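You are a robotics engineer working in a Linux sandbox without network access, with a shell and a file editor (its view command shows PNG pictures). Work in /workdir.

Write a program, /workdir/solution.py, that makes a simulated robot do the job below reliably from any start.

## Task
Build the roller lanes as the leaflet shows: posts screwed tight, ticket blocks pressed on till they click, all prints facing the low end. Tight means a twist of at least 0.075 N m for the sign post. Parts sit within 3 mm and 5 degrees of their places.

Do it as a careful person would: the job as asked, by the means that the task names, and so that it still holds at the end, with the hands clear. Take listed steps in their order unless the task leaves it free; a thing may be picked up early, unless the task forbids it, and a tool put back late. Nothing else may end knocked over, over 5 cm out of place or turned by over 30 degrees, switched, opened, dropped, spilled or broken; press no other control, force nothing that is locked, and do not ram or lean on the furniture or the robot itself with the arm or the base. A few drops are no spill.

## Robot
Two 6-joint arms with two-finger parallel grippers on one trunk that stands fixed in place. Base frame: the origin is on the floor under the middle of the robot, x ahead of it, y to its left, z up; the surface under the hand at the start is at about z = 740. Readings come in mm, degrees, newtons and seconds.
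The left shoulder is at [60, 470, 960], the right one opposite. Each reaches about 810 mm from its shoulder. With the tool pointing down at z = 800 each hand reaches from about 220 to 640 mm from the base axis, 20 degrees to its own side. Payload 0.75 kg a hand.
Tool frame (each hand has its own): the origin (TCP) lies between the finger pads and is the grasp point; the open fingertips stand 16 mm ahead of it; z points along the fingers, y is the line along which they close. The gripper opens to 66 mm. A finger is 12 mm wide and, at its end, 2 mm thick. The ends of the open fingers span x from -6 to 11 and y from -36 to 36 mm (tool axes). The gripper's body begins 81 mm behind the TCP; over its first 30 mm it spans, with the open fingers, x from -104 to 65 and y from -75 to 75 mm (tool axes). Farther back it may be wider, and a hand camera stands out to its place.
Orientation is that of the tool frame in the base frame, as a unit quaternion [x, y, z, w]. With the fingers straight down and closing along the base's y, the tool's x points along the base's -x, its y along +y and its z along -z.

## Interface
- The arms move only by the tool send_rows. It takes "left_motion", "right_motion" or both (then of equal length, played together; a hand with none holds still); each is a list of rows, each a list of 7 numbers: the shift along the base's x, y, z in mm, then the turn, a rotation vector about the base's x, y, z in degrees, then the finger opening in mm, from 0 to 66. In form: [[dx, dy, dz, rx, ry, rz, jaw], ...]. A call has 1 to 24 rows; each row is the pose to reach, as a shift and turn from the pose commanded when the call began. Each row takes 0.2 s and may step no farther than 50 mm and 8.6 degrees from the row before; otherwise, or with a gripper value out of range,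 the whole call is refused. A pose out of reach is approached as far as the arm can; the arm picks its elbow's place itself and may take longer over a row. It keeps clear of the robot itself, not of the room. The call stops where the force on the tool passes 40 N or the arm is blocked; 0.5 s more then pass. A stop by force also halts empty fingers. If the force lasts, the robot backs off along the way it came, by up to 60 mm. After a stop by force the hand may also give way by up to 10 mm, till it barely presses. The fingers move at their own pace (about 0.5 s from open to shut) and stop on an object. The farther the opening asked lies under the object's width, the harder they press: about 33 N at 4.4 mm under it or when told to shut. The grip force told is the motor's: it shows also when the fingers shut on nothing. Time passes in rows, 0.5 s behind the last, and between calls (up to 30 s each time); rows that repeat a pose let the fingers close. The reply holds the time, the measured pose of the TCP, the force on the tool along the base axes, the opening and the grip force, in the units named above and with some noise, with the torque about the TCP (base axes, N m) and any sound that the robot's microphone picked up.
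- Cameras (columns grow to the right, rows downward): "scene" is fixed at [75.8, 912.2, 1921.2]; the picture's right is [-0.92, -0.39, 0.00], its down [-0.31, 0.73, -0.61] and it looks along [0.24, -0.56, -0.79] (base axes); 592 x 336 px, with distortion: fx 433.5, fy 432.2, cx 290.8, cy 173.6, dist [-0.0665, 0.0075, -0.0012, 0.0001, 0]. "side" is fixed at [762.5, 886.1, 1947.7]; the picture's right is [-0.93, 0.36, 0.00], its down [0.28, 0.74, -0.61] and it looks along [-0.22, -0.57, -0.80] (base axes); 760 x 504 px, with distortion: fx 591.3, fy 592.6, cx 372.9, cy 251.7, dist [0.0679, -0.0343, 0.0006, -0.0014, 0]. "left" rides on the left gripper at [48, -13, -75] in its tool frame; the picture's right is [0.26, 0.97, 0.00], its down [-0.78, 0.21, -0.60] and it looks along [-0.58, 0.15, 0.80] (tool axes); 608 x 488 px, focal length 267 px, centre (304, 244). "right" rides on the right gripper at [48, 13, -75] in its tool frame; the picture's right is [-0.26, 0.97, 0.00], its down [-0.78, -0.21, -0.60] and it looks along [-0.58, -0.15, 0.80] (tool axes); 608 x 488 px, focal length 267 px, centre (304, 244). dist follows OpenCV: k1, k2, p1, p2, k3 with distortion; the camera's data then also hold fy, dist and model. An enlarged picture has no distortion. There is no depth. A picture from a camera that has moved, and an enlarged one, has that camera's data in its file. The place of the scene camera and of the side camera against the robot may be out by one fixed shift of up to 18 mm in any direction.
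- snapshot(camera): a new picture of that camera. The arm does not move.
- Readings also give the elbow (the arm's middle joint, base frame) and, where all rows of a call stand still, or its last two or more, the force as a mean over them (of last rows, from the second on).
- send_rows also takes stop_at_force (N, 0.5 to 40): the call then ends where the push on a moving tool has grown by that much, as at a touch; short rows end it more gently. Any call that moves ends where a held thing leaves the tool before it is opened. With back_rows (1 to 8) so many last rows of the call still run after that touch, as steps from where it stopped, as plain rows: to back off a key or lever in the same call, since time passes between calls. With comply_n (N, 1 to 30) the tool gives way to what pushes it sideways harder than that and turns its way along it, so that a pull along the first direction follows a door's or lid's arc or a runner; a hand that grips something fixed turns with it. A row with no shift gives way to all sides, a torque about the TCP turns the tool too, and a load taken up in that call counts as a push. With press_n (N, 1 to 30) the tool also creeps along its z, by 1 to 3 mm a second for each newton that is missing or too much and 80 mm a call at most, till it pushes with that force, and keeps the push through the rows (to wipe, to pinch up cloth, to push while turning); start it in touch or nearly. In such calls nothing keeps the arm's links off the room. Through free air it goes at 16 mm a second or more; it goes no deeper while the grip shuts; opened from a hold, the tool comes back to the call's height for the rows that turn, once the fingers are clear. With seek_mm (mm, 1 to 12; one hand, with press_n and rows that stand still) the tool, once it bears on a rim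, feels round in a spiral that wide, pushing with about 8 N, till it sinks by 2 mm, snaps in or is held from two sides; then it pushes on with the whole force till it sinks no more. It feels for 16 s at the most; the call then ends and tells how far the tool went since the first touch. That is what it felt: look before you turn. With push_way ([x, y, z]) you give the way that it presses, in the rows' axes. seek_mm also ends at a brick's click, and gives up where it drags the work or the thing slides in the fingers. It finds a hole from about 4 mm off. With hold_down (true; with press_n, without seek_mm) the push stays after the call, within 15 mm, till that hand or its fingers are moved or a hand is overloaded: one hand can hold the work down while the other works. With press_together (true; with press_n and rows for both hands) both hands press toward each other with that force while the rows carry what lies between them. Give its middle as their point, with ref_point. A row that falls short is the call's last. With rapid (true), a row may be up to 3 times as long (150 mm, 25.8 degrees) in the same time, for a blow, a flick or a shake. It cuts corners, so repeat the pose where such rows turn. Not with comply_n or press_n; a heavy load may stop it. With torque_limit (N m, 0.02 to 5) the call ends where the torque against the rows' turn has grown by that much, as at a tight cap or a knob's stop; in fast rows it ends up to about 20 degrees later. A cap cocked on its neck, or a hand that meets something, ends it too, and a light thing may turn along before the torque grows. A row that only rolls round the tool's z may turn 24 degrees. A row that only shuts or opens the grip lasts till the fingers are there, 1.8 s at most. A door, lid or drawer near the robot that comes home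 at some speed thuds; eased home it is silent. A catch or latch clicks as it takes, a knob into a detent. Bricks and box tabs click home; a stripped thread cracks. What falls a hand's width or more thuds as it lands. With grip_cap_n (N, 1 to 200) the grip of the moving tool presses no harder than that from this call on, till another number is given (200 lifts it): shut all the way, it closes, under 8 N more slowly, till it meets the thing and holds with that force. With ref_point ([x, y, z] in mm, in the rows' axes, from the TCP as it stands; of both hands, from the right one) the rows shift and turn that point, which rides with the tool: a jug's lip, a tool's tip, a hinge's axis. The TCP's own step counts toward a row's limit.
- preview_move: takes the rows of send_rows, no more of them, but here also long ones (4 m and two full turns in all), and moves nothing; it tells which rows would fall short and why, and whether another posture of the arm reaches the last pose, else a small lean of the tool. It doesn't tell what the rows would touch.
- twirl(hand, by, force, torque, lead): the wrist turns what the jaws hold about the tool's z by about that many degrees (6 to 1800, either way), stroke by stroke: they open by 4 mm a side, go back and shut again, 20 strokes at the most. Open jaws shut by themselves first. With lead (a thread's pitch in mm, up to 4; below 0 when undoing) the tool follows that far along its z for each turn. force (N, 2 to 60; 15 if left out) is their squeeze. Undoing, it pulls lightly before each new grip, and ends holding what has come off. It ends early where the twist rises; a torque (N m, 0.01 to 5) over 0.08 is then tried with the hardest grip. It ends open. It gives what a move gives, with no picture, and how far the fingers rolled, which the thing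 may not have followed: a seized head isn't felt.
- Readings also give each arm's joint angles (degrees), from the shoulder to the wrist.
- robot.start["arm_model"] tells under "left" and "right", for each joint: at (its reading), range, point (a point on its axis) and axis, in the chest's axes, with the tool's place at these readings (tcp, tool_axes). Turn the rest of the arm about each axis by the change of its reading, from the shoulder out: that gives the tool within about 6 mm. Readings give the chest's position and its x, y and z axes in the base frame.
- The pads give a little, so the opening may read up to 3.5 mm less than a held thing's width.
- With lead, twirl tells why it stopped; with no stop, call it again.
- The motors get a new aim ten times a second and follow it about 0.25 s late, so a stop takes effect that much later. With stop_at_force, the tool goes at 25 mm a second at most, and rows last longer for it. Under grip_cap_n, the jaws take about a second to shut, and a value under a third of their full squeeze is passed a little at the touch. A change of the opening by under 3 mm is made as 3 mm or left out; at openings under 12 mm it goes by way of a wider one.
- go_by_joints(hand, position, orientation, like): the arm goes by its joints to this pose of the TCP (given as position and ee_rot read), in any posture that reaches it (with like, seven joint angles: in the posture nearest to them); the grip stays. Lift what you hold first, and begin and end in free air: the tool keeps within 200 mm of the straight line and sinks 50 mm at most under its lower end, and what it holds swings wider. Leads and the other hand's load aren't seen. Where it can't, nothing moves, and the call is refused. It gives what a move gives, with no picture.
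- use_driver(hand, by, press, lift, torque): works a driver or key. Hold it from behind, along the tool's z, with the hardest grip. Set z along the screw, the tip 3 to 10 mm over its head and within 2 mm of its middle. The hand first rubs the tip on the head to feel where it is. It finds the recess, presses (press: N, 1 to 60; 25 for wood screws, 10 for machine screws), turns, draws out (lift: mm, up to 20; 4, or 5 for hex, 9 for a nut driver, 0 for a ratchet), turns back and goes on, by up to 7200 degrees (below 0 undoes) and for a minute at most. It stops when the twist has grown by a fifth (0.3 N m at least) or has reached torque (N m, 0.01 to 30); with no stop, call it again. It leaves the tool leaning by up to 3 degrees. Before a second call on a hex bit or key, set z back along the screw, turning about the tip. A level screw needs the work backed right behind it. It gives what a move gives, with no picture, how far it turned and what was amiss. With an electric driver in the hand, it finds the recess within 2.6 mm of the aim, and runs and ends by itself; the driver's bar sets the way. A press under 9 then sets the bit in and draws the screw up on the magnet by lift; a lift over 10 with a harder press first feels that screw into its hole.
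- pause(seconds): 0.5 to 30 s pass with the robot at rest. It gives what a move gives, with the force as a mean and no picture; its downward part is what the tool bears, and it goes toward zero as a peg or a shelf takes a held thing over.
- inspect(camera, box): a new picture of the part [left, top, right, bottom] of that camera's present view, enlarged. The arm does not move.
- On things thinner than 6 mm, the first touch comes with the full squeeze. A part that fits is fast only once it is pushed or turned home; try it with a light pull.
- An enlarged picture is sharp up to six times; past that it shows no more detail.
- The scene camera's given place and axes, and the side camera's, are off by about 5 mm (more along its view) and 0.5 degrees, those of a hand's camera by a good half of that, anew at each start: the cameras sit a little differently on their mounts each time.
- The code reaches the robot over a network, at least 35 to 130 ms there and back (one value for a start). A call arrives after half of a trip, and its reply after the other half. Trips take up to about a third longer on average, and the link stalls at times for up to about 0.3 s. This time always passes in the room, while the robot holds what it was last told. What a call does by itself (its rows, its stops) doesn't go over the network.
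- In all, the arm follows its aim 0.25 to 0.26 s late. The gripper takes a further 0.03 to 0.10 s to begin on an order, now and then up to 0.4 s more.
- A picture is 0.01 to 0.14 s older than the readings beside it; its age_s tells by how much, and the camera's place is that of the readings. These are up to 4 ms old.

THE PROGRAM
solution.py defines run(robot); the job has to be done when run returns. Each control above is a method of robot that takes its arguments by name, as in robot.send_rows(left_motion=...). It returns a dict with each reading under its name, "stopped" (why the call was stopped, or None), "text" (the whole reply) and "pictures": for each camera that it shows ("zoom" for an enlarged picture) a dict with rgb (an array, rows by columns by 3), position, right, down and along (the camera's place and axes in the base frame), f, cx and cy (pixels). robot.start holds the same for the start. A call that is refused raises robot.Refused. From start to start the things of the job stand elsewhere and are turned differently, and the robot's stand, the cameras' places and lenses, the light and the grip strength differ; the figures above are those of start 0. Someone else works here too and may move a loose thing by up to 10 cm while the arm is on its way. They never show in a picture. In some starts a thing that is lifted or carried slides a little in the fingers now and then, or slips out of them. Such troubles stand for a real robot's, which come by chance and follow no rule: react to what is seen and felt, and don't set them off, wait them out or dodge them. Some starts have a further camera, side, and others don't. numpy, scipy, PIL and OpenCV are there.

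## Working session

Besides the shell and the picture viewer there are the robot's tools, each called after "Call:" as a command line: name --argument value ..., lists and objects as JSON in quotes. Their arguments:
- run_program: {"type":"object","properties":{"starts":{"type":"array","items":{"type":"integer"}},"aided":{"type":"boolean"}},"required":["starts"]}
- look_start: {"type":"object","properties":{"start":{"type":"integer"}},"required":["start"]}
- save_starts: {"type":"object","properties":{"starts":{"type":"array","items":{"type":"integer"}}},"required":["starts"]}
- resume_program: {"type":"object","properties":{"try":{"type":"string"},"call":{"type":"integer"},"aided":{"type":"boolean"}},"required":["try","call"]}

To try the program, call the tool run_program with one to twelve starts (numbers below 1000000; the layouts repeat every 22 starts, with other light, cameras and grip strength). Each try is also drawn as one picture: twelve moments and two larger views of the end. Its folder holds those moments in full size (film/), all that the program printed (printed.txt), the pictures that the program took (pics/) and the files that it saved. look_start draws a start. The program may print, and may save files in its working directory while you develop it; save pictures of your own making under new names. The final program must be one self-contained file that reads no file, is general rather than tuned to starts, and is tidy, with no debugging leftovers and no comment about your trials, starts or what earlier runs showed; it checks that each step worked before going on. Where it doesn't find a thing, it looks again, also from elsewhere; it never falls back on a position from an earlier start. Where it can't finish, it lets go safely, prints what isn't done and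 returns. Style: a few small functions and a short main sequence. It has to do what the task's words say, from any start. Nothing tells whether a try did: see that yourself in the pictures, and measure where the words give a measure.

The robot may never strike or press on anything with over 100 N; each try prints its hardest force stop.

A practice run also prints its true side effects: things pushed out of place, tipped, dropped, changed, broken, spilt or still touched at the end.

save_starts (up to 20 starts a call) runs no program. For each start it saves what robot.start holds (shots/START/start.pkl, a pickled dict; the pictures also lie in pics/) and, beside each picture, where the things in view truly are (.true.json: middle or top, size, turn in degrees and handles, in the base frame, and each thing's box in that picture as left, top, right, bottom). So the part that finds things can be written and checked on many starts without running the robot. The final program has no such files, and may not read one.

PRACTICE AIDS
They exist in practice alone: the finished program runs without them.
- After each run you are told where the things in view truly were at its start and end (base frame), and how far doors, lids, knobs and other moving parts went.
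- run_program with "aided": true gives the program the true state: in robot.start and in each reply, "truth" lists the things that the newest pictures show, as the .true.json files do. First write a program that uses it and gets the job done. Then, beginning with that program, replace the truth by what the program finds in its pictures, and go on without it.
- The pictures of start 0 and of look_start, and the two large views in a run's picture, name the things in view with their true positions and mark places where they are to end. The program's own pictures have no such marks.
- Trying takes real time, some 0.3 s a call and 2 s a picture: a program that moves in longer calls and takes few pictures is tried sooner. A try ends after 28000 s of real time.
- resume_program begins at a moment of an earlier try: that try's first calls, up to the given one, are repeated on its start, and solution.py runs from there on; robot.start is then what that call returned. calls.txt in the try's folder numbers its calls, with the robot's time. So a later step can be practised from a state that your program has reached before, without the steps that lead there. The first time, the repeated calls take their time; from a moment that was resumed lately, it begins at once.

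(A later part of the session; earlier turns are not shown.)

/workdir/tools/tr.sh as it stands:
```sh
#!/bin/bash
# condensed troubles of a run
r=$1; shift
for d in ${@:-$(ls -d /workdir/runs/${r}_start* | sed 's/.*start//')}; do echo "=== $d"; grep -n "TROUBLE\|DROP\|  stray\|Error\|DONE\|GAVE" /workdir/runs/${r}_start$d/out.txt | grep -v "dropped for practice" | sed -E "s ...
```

```bash
cd /workdir && rm -rf bak/src_r39 && cp -r src bak/src_r39 && cat src/i_plan.py src/j_bench.py
```

```text
# ---------------------------------------------------------------- planning

Grip = namedtuple("Grip", "arm k nudge opening")
DEAR = 7.0
NUDGES = np.array(list(itertools.product((0, -15, 15, -30, 30, -45, 45), (0, -8, 8, -20, 20, -32, 32, -44, 44, -54, 54))))


def strain(arm, tools, lift=0.0):
    """What tool poses cost an arm: leaning, the ends of its range and earlier mishaps count, out of reach is endless."""
    lean, costs = angle(tools[..., :3, 2], -UP), np.full(tools.shape[:-2], np.inf)
    near = (lean < 75) & (arm.stretch(tools) < REACH)
    if near.any():
        spare = np.minimum(arm.spare(tools[near]), arm.spare(pose(lift * UP) @ tools[near]) + 3)
        far = (arm.stretch(tools[near]) - 560).clip(0)
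        costs[near] = np.where(spare > 3, (lean[near] / 40) ** 2 + (far / 40) ** 2 + 6 / spare.clip(1), np.inf)
    for mishap in arm.mishaps:
        costs += 2.5 * (length((tools - mishap)[..., :3, 3]) < 90) * (abs(tools - mishap)[..., :3, :3].max((-2, -1)) < 0.3)
    return costs


def cheapest(costs, limit=DEAR):
    """The indices of an array's entries under a limit, the least first."""
    under = np.argwhere(costs < limit)
    return [tuple(index) for index in under[np.argsort(costs[costs < limit], kind="stable")]]


def raised(arm, tool, by):
    """A pose higher up, drawn in toward the shoulder as far as the reach needs it."""
    tool = shifted(tool, by * UP)
    inward = unit((arm.shoulder - tool[:3, 3]) * [1, 1, 0])
    while arm.stretch(tool) > REACH - 2 and length((arm.shoulder - tool[:3, 3])[:2]) > 200:
        tool = shifted(tool, 2 * inward)
    return tool


def askew(kind, place, k, nudge):
    """The tool poses of some grips, turned about the point held: round the upright, and rolled across the jaws."""
    tools, points = place @ kind.grips[k], carry(place, kind.points[k])
    tools[..., :3, 3] -= points
    tools[..., :3, :] = turn(nudge[0] * UP) @ turn(nudge[1] * unit(np.cross(tools[..., :3, 1], UP))) @ tools[..., :3, :]
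    tools[..., :3, 3] += points
    return tools


class Takes:
    """The ways for an arm to take a part. A loose part may be met askew, as the closing fingers swing it into line."""

    def __init__(self, arm, thing, relief, nudged):
        self.arm, self.thing, self.relief = arm, thing, relief
        kind, place = thing.kind, thing.place
        self.nudges = NUDGES if nudged and not thing.fixture else NUDGES[:1]
        self.costs = np.full((len(self.nudges), len(kind.grips)), np.inf)
        axes = place[2, :3] @ kind.grips[:, :3, :3]
        ks = np.flatnonzero((axes[:, 2] < -0.2) & (abs(axes[:, 1]) < 0.6))
        for costs, nudge in zip(self.costs, self.nudges):
            costs[ks] = strain(arm, askew(kind, place, ks, nudge), 10) + kind.costs[ks] + length(nudge) / 20

    def grip(self, n, k):
        """This way as a grip, or None where the hand has no room."""
        kind, place, nudge = self.thing.kind, self.thing.place, self.nudges[n]
        tool, slant = askew(kind, place, k, nudge), 0.6 * abs(nudge[0]) + 0.4 * abs(nudge[1]) * (kind.name != "roller")
        for play, least in ((12, -2.5), (5, -3)) if n else ((12, 0.5),):
            opening = kind.opening(k, play + round(slant))
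            if (self.relief.admits(tool, opening, least) and self.relief.admits(backed(tool, 20), opening) and kind.fits(k)
                    and (not n or self.swings(tool, opening, k, nudge))):
                return Grip(self.arm, k, nudge, opening)

    def swings(self, tool, opening, k, nudge):
        """Whether the fingers get round the part as it lies, and it has room to swing into line."""
        kind, place = self.thing.kind, self.thing.place
        swung = carry(askew(kind, place, k, nudge * [1, 0]) @ inverse(kind.grips[k]), kind.shape.cloud)
        return self.relief.room(swung[swung[:, 2] > TABLE + 12], 2) > -8 and apart(hand(opening), tool, kind.shape, place) > 1.4


class Sets:
    """What it costs an arm to set a part down, in each grip, at the best of some places."""

    def __init__(self, arm, kind, places, relief):
        self.arm, self.kind, self.places, self.relief = arm, kind, places, relief
        self.costs = strain(arm, places[:, None] @ kind.grips, kind.entry + 15) + kind.costs
        self.least, self.tried = self.costs.min(0, initial=np.inf), set()

    def cost(self, k):
        while (n := self.costs[:, k].argmin(), k) not in self.tried and self.costs[n, k] < DEAR:
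            self.tried.add((n, k))
            tool, opening = self.places[n] @ self.kind.grips[k], self.kind.opening(k, 7)
            free = self.relief.admits(tool, opening) and self.kind.fits(k)
            self.costs[n, k] += 0.7 * (not self.relief.admits(tool, opening, 3, 4)) if free else np.inf
        self.least[k] = self.costs[n, k] if self.costs[n, k] < DEAR else np.inf
        return self.least[k]


class Relay:
    """What it costs an arm to hand a part on to the arm that sets it down, in each grip."""

    def __init__(self, arm, onward):
        self.arm, self.kind, self.onward, self.relief = arm, onward.kind, onward, onward.relief
        self.least, self.known = self.kind.costs + onward.least.min() + 2.5, {}

    def cost(self, k):
        kind = self.kind
        if kind.likeness[k] not in self.known and len(self.known) < 100 and kind.fits(k):
            self.known[kind.likeness[k]] = 2 + meeting(self.arm, inverse(kind.grips[k]), kind.widths[k], self.onward, 3, 7)[0]
        return self.known.get(kind.likeness[k], np.inf)


@lru_cache(maxsize=2)
def offers(arm):
    """Tool poses in which an arm can hold a part out to the other one, and their costs."""
    tools = np.array([pointing((x, arm.sign * 15, 985), heading, lean, -arm.sign * toward) for x in (330, 400)
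                      for heading in range(0, 360, 20) for lean in (15, 35, 55, 72) for toward in range(0, 181, 30)])
    spare = np.minimum(arm.spare(tools), arm.spare(tools @ pose((0, 0, -60))))
    return tools[spare > 8], 6 / spare[spare > 8]


def meeting(giver, hold, width, onward, tries=15, clear=5):
    """The best way to pass a held part to the other hand: its cost, the giver's pose and the taker's grip."""
    taker, kind, (tools, costs), best = onward.arm, onward.kind, offers(giver), (np.inf, None, None)
    takings = hold @ kind.grips
    splay = angle(takings[:, :3, 2], Z)
    elsewhere = length(carry(hold, kind.points) - (2.5, 0, 8)) > 2 * clear
    awkward = np.where(elsewhere & (splay > 55), ((splay - 100) / 60) ** 2, np.inf)
    for k, in cheapest(awkward + onward.least, 2 * DEAR)[:600]:
        if awkward[k] + onward.least[k] > best[0] or not tries:
            break
        room = apart(hand(round(width)), np.eye(4), hand(kind.opening(k)), takings[k])
        if room > clear and apart(hand(round(width)), np.eye(4), hand(66), backed(takings[k], 55)) > clear + 2:
            spare = np.minimum(taker.spare(tools @ takings[k]), taker.spare(tools @ backed(takings[k], 70)))
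            gap = giver.sign * (tools @ [0, 0, -HAND, 1] - tools @ takings[k] @ [0, 0, -HAND, 1])[:, 1]
            total = np.where((spare > 8) & (gap > 170), costs + 6 / spare.clip(1) + 60 / gap.clip(1), np.inf) + awkward[k]
            free = (n for n, in cheapest(total) if onward.relief.admits(tools[n], width, 30)
                    and onward.relief.admits(tools[n] @ takings[k], 66, 30))
            n = next(free, None)
            cost = np.inf if n is None else total[n] + onward.cost(k) + max(7 - room, 0)
            tries -= cost < np.inf
            if cost < best[0]:
                best = cost, tools[n], k
    return best


def plan(take, onward, limit):
    """The cost and the grip of the cheapest way under a limit to take a part and pass it on, or set it down."""
    best, floor = (limit, None), take.costs + onward.least
    for n, k in cheapest(floor, limit):
        if floor[n, k] > best[0] - 0.3:
            break
        grip = take.grip(n, k) if take.costs[n, k] + onward.least[k] < best[0] else None
        if grip and take.costs[n, k] + onward.cost(k) < best[0]:
            best = take.costs[n, k] + onward.cost(k), grip
    return best


def tiptoe(point, heading, lean, toward):
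    """A tool pose that has the lowest corner of the shut finger tips at a point, and that corner."""
    tool, tips = pointing(point, heading, lean, toward), corners((-4, 10), (-2, 2), [17])
    tip = np.average(tips, 0, np.exp(-2 * tips @ tool[2, :3]))
    return tool @ pose(-tip), tip


def pokes(arms, point, push=0 * X):
    """The ways to touch a point with the shut finger tips and go on by a push, the easiest first: arm, tool and tip."""
    ways = itertools.product(range(0, 360, 30), range(0, 61, 10), range(0, 360, 20))
    tools, tips = map(np.array, zip(*(tiptoe(point, *way) for way in ways)))
    costs = [np.maximum(strain(arm, tools, 20), strain(arm, pose(push) @ tools)) for arm in arms]
    return [(arms[side], tools[n], tips[n]) for side, n in cheapest(np.array(costs))]


def shoves(thing, tops):
    """Starting points and pushes that bring a part out from among other things, the most useful first."""
    cloud, found = carry(thing.place, thing.shape.cloud), []
    walls, steps = [grown(tops, margin) for margin in (0, 24)], np.arange(0, 71, 5)[:, None, None]
    for way in turn(np.arange(0, 360, 10)[:, None] * UP) @ X:
        hit, hemmed = ((under(wall, cloud + steps * way) > cloud[:, 2] + 5).mean(1) for wall in walls)
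        run = np.cumprod(hit < hit[0] + 0.04).sum() - 1
        ahead, aside = (cloud - thing.middle) @ way, abs((cloud - thing.middle) @ np.cross(way, UP))
        rear = (aside < 16) & (ahead < ahead[aside < 16].min(initial=0) + 8)
        if run > 4 and rear.any():
            start = cloud[rear].mean(0) - 14 * way
            start[2] = max(cloud[rear, 2].max() - 14, under(walls[0], start + steps[:run + 3] * way).max() + 4)
            found += [(hemmed[run] - run / 100, start, (5 * run + 8) * way)] * int(start[2] < cloud[rear, 2].max() - 4)
    return [way[1:] for way in sorted(found, key=lambda way: way[0])]


def travel(arm, goal, relief, points):
    """Swings an arm to a pose so that some points of the tool pass over or round whatever is in between."""
    ends = np.array([arm.tool, goal])
    rooms = np.array([relief.room(carry(tool, points)) for tool in ends])

    def clear(tool, climb, most):
        return relief.room(carry(tool, points)) > min(most, *(rooms - 4 + climb * length((ends - tool)[:, :3, 3])))

    asides = [(0, up) for up in range(0, 300, 50)] + [(90, 0), (90, 90)]
    detours = sorted(itertools.product(asides, repeat=2), key=np.sum)
    for care, detour in itertools.product(((0.5, 28), (0.2, 28), (0, 28), (0, 8)), detours):
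        marks = [raised(arm, backed(tool, by), up) for tool, (by, up) in zip(ends, detour) if by or up]
        joints = arm.joints(np.array([arm.tool, *marks, goal]))
        path = np.vstack([np.linspace(a, b, 8 + int(abs(b - a).max() / 3)) for a, b in zip(joints, joints[1:])])
        if all(arm.spare(mark) > 0 for mark in marks) and all(clear(arm.forward(q), *care) for q in path):
            if care[0] < 0.5: say("  low way", care)
            return arm.swing(*marks, goal)
    raise Trouble("no free way for the %s hand" % arm.side)


# ---------------------------------------------------------------- knowing the table

SEATS = {"holder": {"rail": [flat(x, 0, 0) for x in (0, 50, 100)], "post": [flat(x, 40, 0) for x in (160, 215)],
                    "stop": [flat(185, y, -12) for y in (-35, -85)]},
         "deck": {"post": [flat(x, STUD_LINE, 0) for x in LANES], "rail": [flat(x, 0, 0) for x in RAIL_LINES],
                  "roller": [flat(x, *axle) for axle in AXLES for x in LANES],
                  "yellow block": [flat(LANES[0], PIN_LINE, 0)], "orange block": [flat(LANES[1], PIN_LINE, 0)],
                  "stop": [flat(x, STOP_LINE, 6) for x in LANES], "header": [flat(0, STUD_LINE, 100)]}}
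COUNTS = {"deck": 1, "mat": 1, "holder": 1, "yellow block": 1, "orange block": 1, "header": 1, "roller": 8,
          "rail": 3, "post": 2, "stop": 2}
SURVEY = [(270, 430, 0), (420, 430, 0), (500, 420, 22), (480, 150, 22), (410, 160, 0), (270, 150, 0)]
HEADINGS = (0, 0, 20, -20, 10)


class Bench:
    """The two arms and all that is known of the table."""

    def __init__(self, robot):
        self.robot, self.arms = robot, [Arm(robot, "left"), Arm(robot, "right")]
        self.things, self.lost, self.ground, self.table, self.troubles = [], {}, TABLE, None, 0

    def other(self, arm):
        return self.arms[arm is self.arms[0]]

    def all(self, name):
        return [thing for thing in self.things if thing.kind.name == name]

    def one(self, name):
        for thing in self.all(name):
            return thing
        raise Trouble("the %s is not to be seen" % name)

    def seats(self, fixture):
        """A fixture's seats in the leaflet's order, the far ones of a step first: the kind, the seat and what is in it."""
        for name, seats in SEATS[fixture.kind.name].items():
            for seat in sorted(seats, key=lambda seat: -(fixture.place @ seat)[0, 3]):
                there = (thing for thing in self.all(name) if thing.fixture is fixture and abs(thing.local - seat)[:3, 3].max() < 1)
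                yield KINDS[name], seat, next(there, None)

    def forget(self, thing):
        self.things.remove(thing)
        self.lost[thing.kind.name] = thing.middle

    def held(self, arm):
        return next((thing for thing in self.things if thing.fixture is arm), None)

    def lying(self, *without):
        return [thing for thing in self.things if thing not in without and thing.fixture not in (*self.arms, *without)]

    def loose(self):
        return [thing for thing in self.things if thing.kind.entry and not thing.fixture]

    def relief(self, *without):
        return Relief(self.lying(*without), self.ground)

    def hiders(self, near, *without):
        return [(thing.shape, thing.place) for thing in self.lying(*without) if length(thing.middle - near) < 200]

    def whole(self, fixture, *without):
        """A fixture's shape with all that sits in it."""
        return sum((thing.shape.at(thing.local) for thing in self.things
                    if thing.fixture is fixture and thing not in without), fixture.shape)

    def bulk(self, arm):
        """Points on a hand and on what it holds, in the tool frame."""
        loads = [carry(thing.local, thing.shape.cloud[::2]) for thing in self.things if thing.fixture is arm]
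        return np.vstack([fingers(round(arm.width)).cloud[::3], PALM_POINTS, *loads])

    def go(self, arm, goal):
        other = self.other(arm)
        aloft = [(thing.shape, thing.place) for thing in self.things if thing.fixture is other]
        aloft.append((hand(round(other.width)), other.tool))
        travel(arm, goal, Relief(self.lying(), self.ground, aloft), self.bulk(arm))

    def park(self, arm):
        if length(arm.miss(arm.home)) > 30:
            self.go(arm, arm.home)


def snap(arm, part=None):
    reply = arm.robot.inspect(camera=arm.side, box=list(part)) if part else arm.robot.snapshot(camera=arm.side)
    return View(arm, reply["pictures"]["zoom" if part else arm.side])


def level(where, z):
    return flat(*where[:2, 3], z, yaw_of(where))


def viewpoint(arm, target, heading, lean, toward, distance):
    """A tool pose whose camera sees a target over the finger tips."""
    tool = pointing((0, 0, 0), heading, lean, toward)
    return shifted(tool, target - tool[:3, :3] @ (arm.lens[:3, 3] + distance * unit([-0.32, 0.08 * arm.sign, 1])))


def tour(bench, poses):
    """Pictures from some poses for each arm, while the other one keeps away."""
    views = []
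    for arm in bench.arms:
        bench.park(bench.other(arm))
        for tool in poses(arm):
            bench.go(arm, tool)
            views.append(snap(arm).behind(bench.held(arm)))
    return views


def overview(bench):
    """Pictures of the whole table, from other headings when a trouble persists."""
    heading = HEADINGS[bench.troubles]
    return tour(bench, lambda arm: [raised(arm, pointing((x, arm.sign * y, 1090), heading, lean), 0) for x, y, lean in SURVEY])


def table_in(views):
    """The cells that show wood, and those of the whole table top."""
    wood = mosaic(views, ["wood"], TABLE) > 0.5
    return wood, filled(np.argwhere(patches(wood, 14, 16000))[:, ::-1])


def round_about(arm, deck):
    """Ten unlike poses from which an arm's camera sees the deck."""
    draws = np.random.default_rng(2).uniform((-50, -50, -200, 0, -110, 230), (50, 50, 70, 35, 20, 400), (1500, 6))
    tools = (viewpoint(arm, deck[:3, 3] + (x, y, 0), arm.sign * heading, lean, arm.sign * toward, distance)
             for x, y, heading, lean, toward, distance in draws)
    tools = itertools.islice((tool for tool in tools if tool[2, 3] > 930 and tool[0, 3] < 600 and arm.spare(tool) > 8), 10)
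    return sorted(tools, key=lambda tool: arm.joints(tool)[5])


def learn_arms(bench, views):
    """Calibrates both arms on the deck, which some first views show."""
    outline = carry(KINDS["deck"].rests[0], DECK.cloud)
    deck = level(best_cover(mosaic(views, KINDS["deck"].colours, DECK_TOP) * table_in(views)[1], outline)[1], DECK_TOP)
    views, free = tour(bench, lambda arm: round_about(arm, deck)), (20, 20, 20, 5, 5, 5)
    for steps in (lattice((48, 48, 0, 0, 0, 8), (29, 29, 1, 1, 1, 5)), lattice((12, 12, 0, 0, 0, 2), (9, 9, 1, 1, 1, 3))):
        fits = [best_fit([view], DECK, deck, [steps], free, reaches=(16, 10, 6, 4, 3, 2, 2)) for view in views]
        turned = [Fit([view], DECK, fit.place @ flat(0, 0, 0, 180), free, (4, 3, 2)) for view, fit in zip(views, fits)]
        say("  flip", sum(fit.count for fit in fits), sum(fit.count for fit in turned), np.array([fit.share for fit in fits]))
        if sum(fit.count for fit in turned) > sum(fit.count for fit in fits):
            fits, deck = turned, deck @ flat(0, 0, 0, 180)
        sights = [sight_of(view, fit) for view, fit in zip(views, fits) if fit.share > 0.6]
        if min(sum(view.arm is arm for view, _, _ in sights) for arm in bench.arms) < 3:
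            raise Trouble("the deck is not to be seen")
        deck, misses = calibrate(bench.arms, sights, deck)
        say("  calibrated", misses)


def take_stock(bench, views):
    """Finds the fixtures, the loose parts and, as rising ground, whatever else stands on the table.

    It gives the finds that are in doubt.
    """
    wood, bench.table = table_in(views)
    free, ground, doubtful = bench.table, heights([]), []
    bench.things = [thing for thing in bench.things if thing.fixture or thing.kind.name in ("deck", "holder")]
    for name, count in COUNTS.items():
        kind, known = KINDS[name], bench.all(name)
        if name == "yellow block":
            strange = patches(free * ~wood * (grown(ground, 10) == TABLE), 60, 20000)
            bench.ground = TABLE + 2 * CELL * cv2.distanceTransform(strange, cv2.DIST_L2, 3)
            free = bench.table * (1 - grown(strange, 6))
        if name in ("deck", "holder"):
            find_fixture(bench, views, kind, free * (ground == TABLE))
        elif count > len(known):
            taken = heights([thing for thing in bench.lying() if thing.kind.name != "mat"]) > TABLE
            hiders = [(thing.shape, thing.place) for thing in bench.lying()]
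            for score, place in locate(views, kind, kind.shape, count - len(known), free * ~taken, ground, hiders):
                (doubtful if score < SURE and kind.entry else bench.things).append(Thing(kind, place))
        if name in ("deck", "mat", "holder"):
            ground = heights(bench.all(name), ground)
    return doubtful


def find_fixture(bench, views, kind, free):
    if not bench.all(kind.name):
        bench.things.append(Thing(kind, np.eye(4)))
        if kind.name == "holder":
            bench.things += [Thing(part, seat, bench.things[-1]) for part, seat, _ in bench.seats(bench.things[-1])]
    fixture = bench.one(kind.name)
    places = locate(views, kind, bench.whole(fixture), 1, free, heights([]), ())
    if not places:
        raise Trouble("the %s is not to be seen" % kind.name)
    fixture.local = level(places[0][1], DECK_TOP if kind.name == "deck" else HOLDER_TOP)


def find_stray(bench, views, kind, doubtful, near):
    """Looks for a missing part among doubtful finds, in the empty seats and on top of the things near by."""
    things, free = bench.lying(), bench.table * (grown(bench.ground, 30) == TABLE) * near
    hiders = [(thing.shape, thing.place) for thing in things]
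    homes = [Thing(kind, seat, fixture) for fixture in map(bench.one, SEATS)
             for part, seat, there in bench.seats(fixture) if part is kind and not there]
    homes += [thing for thing in doubtful if thing.kind is kind and thing not in things]
    found = [make_out(views, kind, [thing.place], hiders) for thing in homes]
    for _ in range(2):
        if guesses := hunt(views, kind, things, free):
            found.append(make_out(views, kind, guesses, hiders))
            things.append(Thing(kind, found[-1][1]))
    score, place = max(found, key=lambda find: find[0], default=(0, np.eye(4)))
    say("  stray", kind.name, "%.2f" % score, carry(place, kind.middle), np.array([score for score, _ in found]))
    show(sorted(views, key=lambda view: len(view.samples(kind.shape, place, hiders)[0]))[-2:], [(kind.shape, place)], hiders)
    if score > LIKELY - 0.04 * max(bench.troubles - 1, 0):
        bench.things.append(next((home for home in homes if kind.sits(place, home.place)), Thing(kind, place, stray=True)))


def find_missing(bench, views, doubtful):
    """Looks for missing parts from all sides: first round where they were last seen, then everywhere."""
    for name, count in COUNTS.items():
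        if KINDS[name].entry and count > len(bench.all(name)):
            lost = bench.lost.get(name) if bench.troubles < 3 else None
            spot = flat(*(bench.one("deck").middle if lost is None else lost)[:2], DECK_TOP)
            more = tour(bench, lambda arm: [raised(arm, tool, 70) for tool in round_about(arm, spot)[::2]])
            near = lost is None or length((GRID - lost)[..., :2]) < 220
            for _ in range(count - len(bench.all(name))):
                find_stray(bench, views + more, KINDS[name], doubtful, near)


def wider_view(bench, view, shape, place):
    """A picture from a pose near by that shows more of a shape; the hand comes back after it."""
    arm, here, trial = view.arm, view.tool, copy(view)

    def worth(tool):
        trial.read = arm.joints(tool) - arm.offsets
        shown = min(len(trial.samples(shape, place)[0]), 450)
        return shown - length((tool - here)[:3, 3]) / 2 - 4 * length(turn_of(tool @ inverse(here)))

    tools = [shifted(here, step[:3] + 80 * UP) @ pose(by=step[3] * Y) for step in lattice((80, 80, 25, 20), (3, 3, 2, 3))]
    relief, bulk = bench.relief(), bench.bulk(arm)
    tools = [tool for tool in tools if arm.spare(tool) > 3 and relief.room(carry(tool, bulk)) > 25]
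    bench.go(arm, max(tools, key=worth, default=here))
    view = snap(arm).behind(bench.held(arm))
    bench.go(arm, here)
    return view


def sight_fixture(bench, view, fixture):
    """A fixture's pose as a hand's camera shows it, which cancels the arm's own error there."""
    shape, views = bench.whole(fixture), [view.behind(bench.held(view.arm))]
    if len(views[0].samples(shape, fixture.place)[0]) < 220:
        views.insert(0, wider_view(bench, views[0], shape, fixture.place))
    lattices = lattice((9, 9, 0, 0, 0, 2), (9, 9, 1, 1, 1, 3)), lattice((21, 21, 0, 0, 0, 7), (17, 17, 1, 1, 1, 9))
    fit = best_fit(views, shape, fixture.place, lattices, (2, 2, 2, 0.6, 0.6, 0.8))
    say("  fixture", fixture.kind.name, len(views), "%.2f" % fit.share, fit.count, step_of(inverse(fixture.place) @ fit.place), fit.doubt)
    show(views, [(shape, fit.place)])
    if fit.share < 0.4:
        raise Trouble("the %s is not where it was" % fixture.kind.name)
    fixture.local = level(fit.place, fixture.local[2, 3])
    return fit.place


def sight_part(views, thing, hiders, spread=(4, 4, 2.5, 1.5, 1.5, 4)):
    """The pose of a loose part, or of one in the other hand."""
    guess = flat(*thing.middle, yaw_of(thing.place))
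    shape = thing.shape.at(inverse(guess) @ thing.place)
    fit = best_fit(views, shape, guess, [lattice((10, 10, 0, 0, 0, 8), (11, 11, 1, 1, 1, 5))], spread, hiders, (8, 5, 3, 2, 2))
    say("  part", thing.kind.name, "%.2f" % fit.share, fit.count, step_of(inverse(guess) @ fit.place), fit.doubt)
    show(views, [(shape, fit.place)], hiders)
    if fit.share < 0.5:
        raise Trouble("the %s is not where it was" % thing.kind.name)
    return fit.place @ inverse(guess) @ thing.place


def sight_held(views, thing):
    """Finds where a part really sits in the fingers: they centre it, but it can slide along the pads and swing."""
    if views[0].width < 1.2:
        raise Trouble("the %s has slipped out" % thing.kind.name)
    thing.local = stepped(np.eye(4), step_of(thing.local @ thing.grip) * [1, 0, 1, 0, 1, 0]) @ inverse(thing.grip)
    shape, tool = thing.shape.at(thing.local), views[0].tool
    spread = 3, 0.6, 3, 0.8, 4, 0.8
    fit = best_fit(views, shape, tool, [lattice((10, 0, 8, 0, 14, 0), (17, 1, 9, 1, 23, 1))], spread)
    fit = challenge(views, shape, fit, lattice((18, 0, 16, 0, 42, 0), (25, 1, 23, 1, 43, 1)), spread)
    say("  held", thing.kind.name, "%.2f" % fit.share, fit.count, step_of(inverse(views[0].tool) @ fit.place), fit.doubt)
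    show(views, [(shape, fit.place)])
    if fit.share < 0.4:
        raise Trouble("the %s can't be made out in the hand" % thing.kind.name)
    thing.local = inverse(tool) @ fit.place @ thing.local


def examine(bench, thing):
    """Reads from close by which way round a printed part lies."""
    kind, relief, looks = thing.kind, bench.relief(), []
    pairs, scores = list(zip(kind.marks[::2], kind.marks[1::2])), 0
    for arm, heading, lean, toward in itertools.product(bench.arms, range(0, 360, 30), (0, 20, 40), range(0, 360, 45)):
        tool = viewpoint(arm, thing.middle, heading, lean, toward, 230)
        square = min(max(facing(tool @ arm.lens, thing.place, mark) for mark in pair) for pair in pairs)
        if square > 0.35 and arm.spare(tool) > 6 and relief.admits(tool, 66, 25):
            looks.append((min(square, 0.65) - strain(arm, tool) / 20, arm, tool))
    for _, arm, tool in sorted(looks, key=lambda look: -look[0])[:40:min(len(looks) // 4 + 1, 10)]:
        bench.park(bench.other(arm))
        arm.grip(66)
        bench.go(arm, tool)
        column, row = carry(inverse(arm.lens) @ inverse(arm.tool), thing.middle)[:2] * 267 / 220 + (304, 244)
        half = 30 + 1.2 * length(kind.shape.cloud - kind.middle).max()
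        view = snap(arm, np.clip([column - half, row - half, column + half, row + half], 0, [608, 488] * 2).astype(int).tolist())
        place = sight_part([view], thing, bench.hiders(thing.middle, thing))
        pivot = np.mean([mark[0] for mark in kind.marks[:2]], 0)
        twins = [place @ about(pivot, by) for by in (0 * Z, 180 * Z, 180 * X, 180 * Y)[:2 * len(pairs)]]
        scores += np.array([marks_agree(view, kind, twin) for twin in twins])
        say("  marks", np.array(scores))
        if max(scores) > max(len(pairs) - 0.5, sorted(scores)[-2] + 1):
            thing.local, thing.examined = twins[np.argmax(scores)], True
            return
    raise Trouble("the print of the %s can't be made out" % kind.name)
```

Call:
run_program --starts '[93,115,73,66,67,68,69,70]' --aided true

```text
start 93: the program ran to its end; ended at 849 s after 463 calls; force stops 0; side effects: lanes post on the floor; picture: runs/039_start93/film.png
truly, at the start (base frame, mm): lane deck middle [503.0, 1.0, 756.0], turned 89.0 degrees; side rail middle [578.0, -180.0, 778.0], turned -106.0 degrees; side rail middle [564.0, -228.0, 778.0], turned -106.0 degrees; side rail middle [550.0, -276.0, 778.0], turned -106.0 degrees; roller middle [316.0, 353.0, 751.0], turned -113.0 degrees; roller middle [372.0, 495.0, 751.0], turned 23.0 degrees; roller middle [561.0, 459.0, 751.0], turned -51.0 degrees; roller middle [539.0, 335.0, 757.0], turned -90.0 degrees; roller middle [382.0, 211.0, 757.0], turned -90.0 degrees; roller middle [318.0, -95.0, 751.0], turned 111.0 degrees; roller middle [486.0, 211.0, 757.0], turned -90.0 degrees; roller middle [538.0, 211.0, 757.0], turned -90.0 degrees; front stop middle [444.0, -334.0, 774.0], turned -106.0 degrees; front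 stop middle [492.0, -348.0, 774.0], turned -106.0 degrees; header sign middle [538.0, -495.0, 765.0], turned -173.0 degrees; sign post middle [571.0, -345.0, 815.0], turned -106.0 degrees
truly, at the end (base frame, mm): lane deck middle [414.0, -6.0, 756.0], turned 89.0 degrees; side rail middle [577.0, -180.0, 778.0], turned -107.0 degrees; side rail middle [564.0, -228.0, 778.0], turned -106.0 degrees; side rail middle [549.0, -277.0, 778.0], turned -106.0 degrees; roller middle [316.0, 353.0, 751.0], turned -113.0 degrees; roller middle [372.0, 495.0, 751.0], turned 23.0 degrees; roller middle [561.0, 459.0, 751.0], turned -51.0 degrees; roller middle [539.0, 335.0, 757.0], turned -90.0 degrees; roller middle [382.0, 211.0, 757.0], turned -90.0 degrees; roller middle [446.0, -606.0, 751.0], turned -69.0 degrees; roller middle [486.0, 211.0, 757.0], turned -90.0 degrees; roller middle [538.0, 211.0, 757.0], turned -90.0 degrees; front stop middle [444.0, -334.0, 774.0], turned -106.0 degrees; front stop middle [492.0, -348.0, 774.0], turned -106.0 degrees; header sign middle [538.0, -495.0, 765.0], turned -173.0 degrees; sign post middle [181.0, -136.0, 8.0], turned 37.0 degrees
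Not done: set post, set rail, set rail, set rail, set roller, set roller, set roller, set roller, set roller, set roller, set roller, set roller, set yellow block, set orange block, set stop, set stop, set header
GAVE UP

start 115: the program ran to its end; ended at 1831 s after 1065 calls; force stops 0; side effects: none; picture: runs/039_start115/film.png
truly, at the start (base frame, mm): lane deck middle [503.0, 1.0, 756.0], turned 89.0 degrees; side rail middle [578.0, -180.0, 778.0], turned -106.0 degrees; side rail middle [564.0, -228.0, 778.0], turned -106.0 degrees; side rail middle [550.0, -276.0, 778.0], turned -106.0 degrees; roller middle [316.0, 353.0, 751.0], turned -113.0 degrees; roller middle [372.0, 495.0, 751.0], turned 23.0 degrees; roller middle [561.0, 459.0, 751.0], turned -51.0 degrees; roller middle [539.0, 335.0, 757.0], turned -90.0 degrees; roller middle [382.0, 211.0, 757.0], turned -90.0 degrees; roller middle [318.0, -95.0, 751.0], turned 111.0 degrees; roller middle [486.0, 211.0, 757.0], turned -90.0 degrees; roller middle [538.0, 211.0, 757.0], turned -90.0 degrees; front stop middle [444.0, -334.0, 774.0], turned -106.0 degrees; front stop middle [492.0, -348.0, 774.0], turned -106.0 degrees; header sign middle [538.0, -495.0, 765.0], turned -173.0 degrees; sign post middle [571.0, -345.0, 815.0], turned -106.0 degrees
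truly, at the end (base frame, mm): lane deck middle [418.0, 14.0, 756.0], turned 90.0 degrees; side rail middle [418.0, 110.0, 783.0], turned 90.0 degrees; side rail middle [418.0, -81.0, 783.0], turned 90.0 degrees; side rail middle [418.0, 14.0, 783.0], turned 90.0 degrees; roller middle [478.0, 62.0, 780.0], turned 89.0 degrees; roller middle [430.0, -34.0, 785.0], turned 90.0 degrees; roller middle [430.0, 62.0, 785.0], turned -90.0 degrees; roller middle [334.0, -33.0, 795.0], turned -90.0 degrees; roller middle [382.0, 63.0, 790.0], turned 90.0 degrees; roller middle [478.0, -32.0, 780.0], turned -90.0 degrees; roller middle [382.0, -34.0, 790.0], turned -90.0 degrees; roller middle [334.0, 62.0, 795.0], turned -90.0 degrees; front stop middle [512.0, -34.0, 797.0], turned 90.0 degrees; front stop middle [512.0, 63.0, 797.0], turned -90.0 degrees; header sign middle [294.0, 15.0, 886.0], turned 90.0 degrees; sign post middle [291.0, -33.0, 821.0], turned -61.0 degrees
DONE 1

start 73: the program ran to its end; ended at 2064 s after 1190 calls; force stops 4, the hardest at 49 N; side effects: none; picture: runs/039_start73/film.png
truly, at the start (base frame, mm): lane deck middle [421.0, -57.0, 756.0], turned -89.0 degrees; side rail middle [380.0, -264.0, 778.0], turned -97.0 degrees; side rail middle [374.0, -314.0, 778.0], turned -97.0 degrees; side rail middle [368.0, -364.0, 778.0], turned -97.0 degrees; roller middle [482.0, 399.0, 754.0], turned -118.0 degrees; roller middle [555.0, 123.0, 754.0], turned 141.0 degrees; roller middle [299.0, 96.0, 751.0], turned 5.0 degrees; roller middle [459.0, 271.0, 757.0], turned 89.0 degrees; roller middle [354.0, 180.0, 757.0], turned -90.0 degrees; roller middle [574.0, 428.0, 751.0], turned -99.0 degrees;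 roller middle [280.0, 187.0, 751.0], turned -95.0 degrees; roller middle [655.0, -91.0, 751.0], turned -43.0 degrees; front stop middle [274.0, -438.0, 774.0], turned -97.0 degrees; front stop middle [323.0, -444.0, 774.0], turned -97.0 degrees; header sign middle [602.0, -309.0, 765.0], turned 126.0 degrees; sign post middle [401.0, -428.0, 815.0], turned -97.0 degrees
truly, at the end (base frame, mm): lane deck middle [422.0, -57.0, 756.0], turned -89.0 degrees; side rail middle [420.0, 39.0, 784.0], turned -89.0 degrees; side rail middle [422.0, -57.0, 783.0], turned -89.0 degrees; side rail middle [424.0, -153.0, 784.0], turned -89.0 degrees; roller middle [504.0, -7.0, 795.0], turned -89.0 degrees; roller middle [361.0, -10.0, 780.0], turned 91.0 degrees; roller middle [458.0, -7.0, 790.0], turned -89.0 degrees; roller middle [409.0, -9.0, 785.0], turned 91.0 degrees; roller middle [363.0, -105.0, 780.0], turned 91.0 degrees; roller middle [459.0, -105.0, 790.0], turned -89.0 degrees; roller middle [410.0, -103.0, 785.0], turned 91.0 degrees; roller middle [507.0, -101.0, 795.0], turned -89.0 degrees; front stop middle [274.0, -438.0, 774.0], turned -97.0 degrees; front stop middle [323.0, -444.0, 774.0], turned -97.0 degrees; header sign middle [602.0, -309.0, 765.0], turned 126.0 degrees; sign post middle [547.0, -7.0, 821.0], turned 22.0 degrees
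Not done: fasten orange block, set stop, set stop, set header
GAVE UP

start 66: the program ran to its end; ended at 2340 s after 1335 calls; force stops 0; side effects: none; picture: runs/039_start66/film.png
truly, at the start (base frame, mm): lane deck middle [496.0, 57.0, 756.0], turned 3.0 degrees; side rail middle [378.0, -150.0, 778.0], turned -82.0 degrees; side rail middle [385.0, -200.0, 778.0], turned -82.0 degrees; side rail middle [391.0, -249.0, 778.0], turned -82.0 degrees; roller middle [449.0, 362.0, 758.0], turned 100.0 degrees; roller middle [371.0, 379.0, 757.0], turned -94.0 degrees; roller middle [292.0, 271.0, 754.0], turned -159.0 degrees; roller middle [558.0, 278.0, 751.0], turned -99.0 degrees; roller middle [315.0, 132.0, 751.0], turned 27.0 degrees; roller middle [303.0, 34.0, 751.0], turned -51.0 degrees; roller middle [485.0, 506.0, 751.0], turned 159.0 degrees; roller middle [498.0, 278.0, 757.0], turned -90.0 degrees; front stop middle [318.0, -345.0, 774.0], turned -82.0 degrees; front stop middle [368.0, -338.0, 774.0], turned -82.0 degrees; header sign middle [720.0, -166.0, 765.0], turned 127.0 degrees; sign post middle [439.0, -303.0, 815.0], turned -82.0 degrees
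truly, at the end (base frame, mm): lane deck middle [468.0, 59.0, 756.0], turned 3.0 degrees; side rail middle [372.0, 54.0, 783.0], turned 3.0 degrees; side rail middle [468.0, 59.0, 783.0], turned 3.0 degrees; side rail middle [564.0, 64.0, 783.0], turned 3.0 degrees; roller middle [519.0, 1.0, 780.0], turned 3.0 degrees; roller middle [423.0, -4.0, 780.0], turned -177.0 degrees; roller middle [419.0, 92.0, 790.0], turned 3.0 degrees; roller middle [415.0, 140.0, 795.0], turned 3.0 degrees; roller middle [517.0, 50.0, 785.0], turned 3.0 degrees; roller middle [420.0, 44.0, 785.0], turned -177.0 degrees; roller middle [512.0, 146.0, 795.0], turned 3.0 degrees; roller middle [516.0, 97.0, 790.0], turned 3.0 degrees; front stop middle [425.0, -37.0, 797.0], turned 3.0 degrees; front stop middle [522.0, -32.0, 797.0], turned 3.0 degrees; header sign middle [461.0, 182.0, 886.0], turned 3.0 degrees; sign post middle [413.0, 182.0, 821.0], turned -117.0 degrees
DONE 1

start 67: the program ran to its end; ended at 1656 s after 957 calls; force stops 0; side effects: none; picture: runs/039_start67/film.png
truly, at the start (base frame, mm): lane deck middle [421.0, -153.0, 756.0], turned 91.0 degrees; side rail middle [501.0, -361.0, 778.0], turned -110.0 degrees; side rail middle [484.0, -408.0, 778.0], turned -110.0 degrees; side rail middle [467.0, -455.0, 778.0], turned -110.0 degrees; roller middle [273.0, 90.0, 751.0], turned -88.0 degrees; roller middle [587.0, 121.0, 751.0], turned -64.0 degrees; roller middle [515.0, 252.0, 757.0], turned 95.0 degrees; roller middle [378.0, -6.0, 751.0], turned -2.0 degrees; roller middle [324.0, 295.0, 754.0], turned 82.0 degrees; roller middle [388.0, 148.0, 757.0], turned -54.0 degrees; roller middle [388.0, 299.0, 754.0], turned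 76.0 degrees; roller middle [498.0, 78.0, 757.0], turned -90.0 degrees; front stop middle [359.0, -506.0, 774.0], turned -110.0 degrees; front stop middle [406.0, -523.0, 774.0], turned -110.0 degrees; header sign middle [655.0, -511.0, 765.0], turned -92.0 degrees; sign post middle [485.0, -525.0, 815.0], turned -110.0 degrees
truly, at the end (base frame, mm): lane deck middle [420.0, -153.0, 756.0], turned 91.0 degrees; side rail middle [417.0, -56.0, 783.0], turned 91.0 degrees; side rail middle [420.0, -153.0, 783.0], turned 92.0 degrees; side rail middle [423.0, -249.0, 783.0], turned 91.0 degrees; roller middle [482.0, -199.0, 780.0], turned -89.0 degrees; roller middle [383.0, -105.0, 790.0], turned -89.0 degrees; roller middle [337.0, -202.0, 795.0], turned 91.0 degrees; roller middle [478.0, -101.0, 780.0], turned 91.0 degrees; roller middle [335.0, -108.0, 795.0], turned -88.0 degrees; roller middle [434.0, -200.0, 785.0], turned -89.0 degrees; roller middle [431.0, -104.0, 785.0], turned -88.0 degrees; roller middle [386.0, -200.0, 790.0], turned 91.0 degrees; front stop middle [513.0, -101.0, 797.0], turned 92.0 degrees; front stop middle [515.0, -200.0, 797.0], turned 91.0 degrees; header sign middle [296.0, -155.0, 886.0], turned 92.0 degrees; sign post middle [293.0, -108.0, 821.0], turned -74.0 degrees
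DONE 0

start 68: the program ran to its end; ended at 1901 s after 1097 calls; force stops 0; side effects: none; picture: runs/039_start68/film.png
truly, at the start (base frame, mm): lane deck middle [530.0, -9.0, 756.0], turned -89.0 degrees; side rail middle [502.0, -182.0, 778.0], turned -89.0 degrees; side rail middle [503.0, -232.0, 778.0], turned -89.0 degrees; side rail middle [504.0, -282.0, 778.0], turned -89.0 degrees; roller middle [392.0, 352.0, 757.0], turned -90.0 degrees; roller middle [528.0, 459.0, 751.0], turned 5.0 degrees; roller middle [496.0, 352.0, 757.0], turned -90.0 degrees; roller middle [590.0, 293.0, 755.0], turned -177.0 degrees; roller middle [330.0, 387.0, 751.0], turned 74.0 degrees; roller middle [441.0, 178.0, 757.0], turned -97.0 degrees; roller middle [533.0, 188.0, 758.0], turned -55.0 degrees; roller middle [672.0, 181.0, 751.0], turned 62.0 degrees; front stop middle [421.0, -369.0, 774.0], turned -89.0 degrees; front stop middle [471.0, -367.0, 774.0], turned -89.0 degrees; header sign middle [405.0, -501.0, 765.0], turned -23.0 degrees; sign post middle [545.0, -341.0, 815.0], turned -89.0 degrees
truly, at the end (base frame, mm): lane deck middle [426.0, -42.0, 756.0], turned -92.0 degrees; side rail middle [422.0, -138.0, 783.0], turned -92.0 degrees; side rail middle [426.0, -42.0, 783.0], turned -92.0 degrees; side rail middle [429.0, 54.0, 783.0], turned -92.0 degrees; roller middle [367.0, 8.0, 780.0], turned -92.0 degrees; roller middle [411.0, -89.0, 785.0], turned 88.0 degrees; roller middle [464.0, 4.0, 790.0], turned -92.0 degrees; roller middle [459.0, -93.0, 790.0], turned 88.0 degrees; roller middle [512.0, 3.0, 795.0], turned 88.0 degrees; roller middle [416.0, 6.0, 785.0], turned -92.0 degrees; roller middle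 [364.0, -88.0, 780.0], turned -92.0 degrees; roller middle [508.0, -94.0, 795.0], turned 88.0 degrees; front stop middle [330.0, -86.0, 797.0], turned -92.0 degrees; front stop middle [333.0, 11.0, 797.0], turned -92.0 degrees; header sign middle [550.0, -45.0, 886.0], turned -93.0 degrees; sign post middle [550.0, -94.0, 821.0], turned -122.0 degrees
DONE 2

start 69: the program ran to its end; ended at 1818 s after 1082 calls; force stops 4, the hardest at 46 N; side effects: none; picture: runs/039_start69/film.png
truly, at the start (base frame, mm): lane deck middle [527.0, 7.0, 756.0], turned -95.0 degrees; side rail middle [429.0, -197.0, 778.0], turned -88.0 degrees; side rail middle [431.0, -247.0, 778.0], turned -88.0 degrees; side rail middle [432.0, -297.0, 778.0], turned -88.0 degrees; roller middle [344.0, 241.0, 754.0], turned -153.0 degrees; roller middle [444.0, 352.0, 757.0], turned -90.0 degrees; roller middle [404.0, 443.0, 754.0], turned -89.0 degrees; roller middle [575.0, 187.0, 756.0], turned 175.0 degrees; roller middle [458.0, 273.0, 757.0], turned 8.0 degrees; roller middle [668.0, 289.0, 751.0], turned -135.0 degrees; roller middle [306.0, 348.0, 751.0], turned -54.0 degrees; roller middle [527.0, 479.0, 751.0], turned -29.0 degrees; front stop middle [350.0, -385.0, 774.0], turned -88.0 degrees; front stop middle [400.0, -383.0, 774.0], turned -88.0 degrees; header sign middle [662.0, -200.0, 765.0], turned -6.0 degrees; sign post middle [474.0, -356.0, 815.0], turned -88.0 degrees
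truly, at the end (base frame, mm): lane deck middle [435.0, -30.0, 756.0], turned -92.0 degrees; side rail middle [430.0, -126.0, 784.0], turned -92.0 degrees; side rail middle [438.0, 66.0, 784.0], turned -92.0 degrees; side rail middle [434.0, -30.0, 783.0], turned -92.0 degrees; roller middle [424.0, 17.0, 785.0], turned -92.0 degrees; roller middle [521.0, 13.0, 795.0], turned 88.0 degrees; roller middle [516.0, -82.0, 795.0], turned 88.0 degrees; roller middle [468.0, -80.0, 790.0], turned 88.0 degrees; roller middle [472.0, 15.0, 790.0], turned 88.0 degrees; roller middle [373.0, -76.0, 780.0], turned -92.0 degrees; roller middle [376.0, 19.0, 780.0], turned 88.0 degrees; roller middle [420.0, -78.0, 785.0], turned 88.0 degrees; front stop middle [350.0, -385.0, 774.0], turned -88.0 degrees; front stop middle [400.0, -384.0, 774.0], turned -88.0 degrees; header sign middle [479.0, -571.0, 765.0], turned -96.0 degrees; sign post middle [559.0, -83.0, 821.0], turned 30.0 degrees
Not done: fasten yellow block, set orange block, set stop, set stop, set header
GAVE UP

start 70: the program ran to its end; ended at 1751 s after 1026 calls; force stops 0; side effects: none; picture: runs/039_start70/film.png
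truly, at the start (base frame, mm): lane deck middle [402.0, 80.0, 756.0], turned -88.0 degrees; side rail middle [430.0, -131.0, 778.0], turned -82.0 degrees; side rail middle [437.0, -181.0, 778.0], turned -82.0 degrees; side rail middle [443.0, -230.0, 778.0], turned -82.0 degrees; roller middle [273.0, 266.0, 751.0], turned 97.0 degrees; roller middle [385.0, 461.0, 757.0], turned -88.0 degrees; roller middle [298.0, 499.0, 755.0], turned 36.0 degrees; roller middle [613.0, 309.0, 751.0], turned 95.0 degrees; roller middle [337.0, 335.0, 757.0], turned -88.0 degrees; roller middle [389.0, 337.0, 757.0], turned -88.0 degrees; roller middle [505.0, 227.0, 751.0], turned -179.0 degrees; roller middle [434.0, 605.0, 751.0], turned -134.0 degrees; front stop middle [371.0, -326.0, 774.0], turned -82.0 degrees; front stop middle [420.0, -319.0, 774.0], turned -82.0 degrees; header sign middle [695.0, -75.0, 765.0], turned 17.0 degrees; sign post middle [491.0, -284.0, 815.0], turned -82.0 degrees
truly, at the end (base frame, mm): lane deck middle [403.0, 79.0, 756.0], turned -88.0 degrees; side rail middle [399.0, 176.0, 783.0], turned -88.0 degrees; side rail middle [403.0, 80.0, 783.0], turned -88.0 degrees; side rail middle [406.0, -17.0, 783.0], turned -88.0 degrees; roller middle [389.0, 126.0, 785.0], turned -88.0 degrees; roller middle [484.0, 130.0, 795.0], turned -88.0 degrees; roller middle [341.0, 125.0, 780.0], turned -88.0 degrees; roller middle [437.0, 128.0, 790.0], turned 92.0 degrees; roller middle [488.0, 32.0, 795.0], turned 91.0 degrees; roller middle [440.0, 31.0, 790.0], turned 91.0 degrees; roller middle [345.0, 29.0, 780.0], turned -88.0 degrees; roller middle [392.0, 29.0, 785.0], turned -88.0 degrees; front stop middle [307.0, 125.0, 797.0], turned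 92.0 degrees; front stop middle [311.0, 30.0, 797.0], turned -88.0 degrees; header sign middle [527.0, 83.0, 886.0], turned -88.0 degrees; sign post middle [527.0, 131.0, 821.0], turned -66.0 degrees
DONE 0
```

```bash
cd /workdir/tools && ./tr.sh 039 2>&1 | cut -c1-200 | head -120
```

```text
=== 115
341:TROUBLE the left arm was stopped: stopped in row 5 (left hand): the held thing left the tool [build install pick line follow send heed ]
620:DONE troubles 1
=== 66
313:TROUBLE the rail doesn't go in [build install ]
749:DONE troubles 1
=== 67
579:DONE troubles 0
=== 68
58:TROUBLE the fingers missed the roller [build make_room move_aside pick close_on ]
268:TROUBLE the roller is not where it was [build install pick sight_part ]
646:DONE troubles 2
=== 69
227:TROUBLE the roller is not where it was [build install pick sight_part ]
481:TROUBLE the yellow block isn't fast [build ]
546:TROUBLE the yellow block isn't fast [build ]
610:TROUBLE the yellow block isn't fast [build ]
672:TROUBLE the yellow block isn't fast [build ]
684:GAVE UP
=== 70
607:DONE troubles 0
=== 73
286:TROUBLE the fingers missed the roller [build install pick close_on ]
384:TROUBLE the left arm was stopped: stopped in row 5 (left hand): the held thing left the tool [build install insert lower approach send heed ]
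402:  stray roller 0.91 [ 361.51 -104.49  781.49] [0.91 0.   0.62 0.74 0.9 ]
520:TROUBLE the orange block isn't fast [build ]
587:TROUBLE the orange block isn't fast [build ]
649:TROUBLE the orange block isn't fast [build ]
695:  stray header 0.74 [ 602.22 -307.84  765.59] [-0.14  0.74  0.73]
739:TROUBLE the orange block isn't fast [build ]
750:GAVE UP
=== 93
112:TROUBLE the post can't be made out in the hand [build install insert sight_held ]
140:TROUBLE the post doesn't sit well [build install insert check_seat ]
160:  stray post 0.34 [752.48 694.64 7498] [ 03  0.15 -02  0.34  0.14 -05]
167:TROUBLE no post is to be found [build install ]
187:  stray post 0.63 [ 503.42 -209.88  772.26] [-06  0.19 -04  0.59  0.63  0.6 ]
193:TROUBLE the post is out of reach [build install ]
197:GAVE UP
```

```bash
cd /workdir/runs/039_start93 && sed -n 92,142p out.txt | cut -c1-220
```

```text
  stroke 672 [ 0.02 -0.56  0.06] [ 0.03 -0.71  0.89] F [ 2.3 -3.4 -0.1] M [-0.04, -0.22, 0.0] w 13.8 33.4  
  stroke 840 [ 0.45  0.94 -0.25] [ 1.07 -0.54  0.58] F [ 3.  -8.3 -0.1] M [0.17, 0.06, 0.01] w 13.5 32.8  
  stroke 1008 [ 0.28  0.25 -1.03] [ 0.75 -0.38 -0.25] F [-0.1  0.7 -0.4] M [-0.22, -0.28, -0.04] w 13.8 33.0  
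  stroke 1176 [-0.38 -0.93  0.63] [ 1.23 -0.54  1.57] F [ 3.2 -4.1 -0.6] M [-0.07, 0.08, 0.17] w 13.8 33.7  
  stroke 1344 [0.15 0.37 0.83] [ 0.92 -0.94  2.  ] F [  4.4 -10.   -1.3] M [0.19, 0.09, 0.13] w 13.8 33.6  
  fixture deck 2 0.95 373 [0.12 0.03 0.54 0.03 0.01 0.11] [0.12 0.11 0.2  0.09 0.06 0.07]
    [s015]
  seat post 0.87 54 [ 0.22 -0.01  0.46 -0.09 -0.12  0.04] [0.37 0.46 1.46 0.32 0.22 1.97]
    [s016]
  AUDIT deck [3.66 4.75 0.   0.   0.   0.59] []
== call 256 clock 440.2 real 439 post
plan post [ 570.64 -349.73  815.5 ] 0.4 right [0 0] [  2.41  -0.65  76.    23.49 178.46  -0.  ]
  fixture holder 1 0.91 553 [-0.46  0.99  0.47 -0.24 -0.2  -0.01] [0.05 0.1  0.15 0.06 0.06 0.03]
    [s017]
  at grip [ 0.28  0.66 -0.38]
  shut F [1.6 0.6 4. ] M [0.0, 0.26, 0.01] w 13.5 32.7  
  lifted F [-0.6  0.7 -5. ] M [0.13, -0.22, -0.01] w 13.5 32.8  
insert right 0.2
  held post 0.22 12 [  4.88  -0.11  -0.14   0.32 -10.1    0.02] [2.4  0.48 2.95 0.49 1.89 0.8 ]
    [s018]
TROUBLE the post can't be made out in the hand [('build', 2108), ('install', 1824), ('insert', 1656), ('sight_held', 1522)]
    [s019]
    [s020]
  CENSUS 16 ['sign post 262,-59,812 (deck -53,155,51) yaw -167 tilt 27 off 54']
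  locate deck [1.11]
  locate mat [1.18]
  locate holder [1.]
  locate yellow block [1.25]
  locate orange block [1.18]
  locate header [1.02]
  locate roller [1.06 1.06 1.04 1.02 1.   1.   0.97 1.05]
  CENSUS 16 ['sign post 285,-149,1029 (deck -143,129,268) yaw -4 tilt 25 off 50']
== call 310 clock 543.8 real 555 stock
insert right 0.2
  held post 0.54 50 [ 5.47  0.01  0.08 -0.12  1.14  0.  ] [0.74 0.43 2.41 0.37 0.66 0.8 ]
    [s021]
  fixture deck 2 0.91 308 [ 2.05 -0.56  0.64  0.54 -0.02 -0.08] [0.09 0.09 0.16 0.05 0.07 0.06]
    [s022]
  over [0.37 0.51 0.44] [-0.25 -0.13  0.05]
    stage 8.7 [ 0.46  0.77 -0.31] [1.4 1.2 3.8]
    stage 2.8 [ 0.11  0.41 -0.55] [ 0.6 -0.2  2.6]
    stage -3.0 [ 0.41  0.7  -0.82] [0.6 1.7 4.1]
  lowered [ 3.68  7.32 14.94] F [0.5 1.2 2.5] M [0.0, -0.09, -0.01] w 6.9 32.8  
    <328> heard: thud
  fixture deck 2 0.68 278 [-0.44  0.13  0.7   0.47 -0.09  0.06] [0.06 0.09 0.2  0.06 0.07 0.05]
    [s023]
  seat post 0.10 7 [ 0.02 -0.18  0.16  0.3  -0.7  -0.  ] [0.88 0.72 3.46 0.64 0.8  2.  ]
    [s024]
TROUBLE the post doesn't sit well [('build', 2108), ('install', 1824), ('insert', 1668), ('check_seat', 1681)]
    [s025]
    [s026]
```

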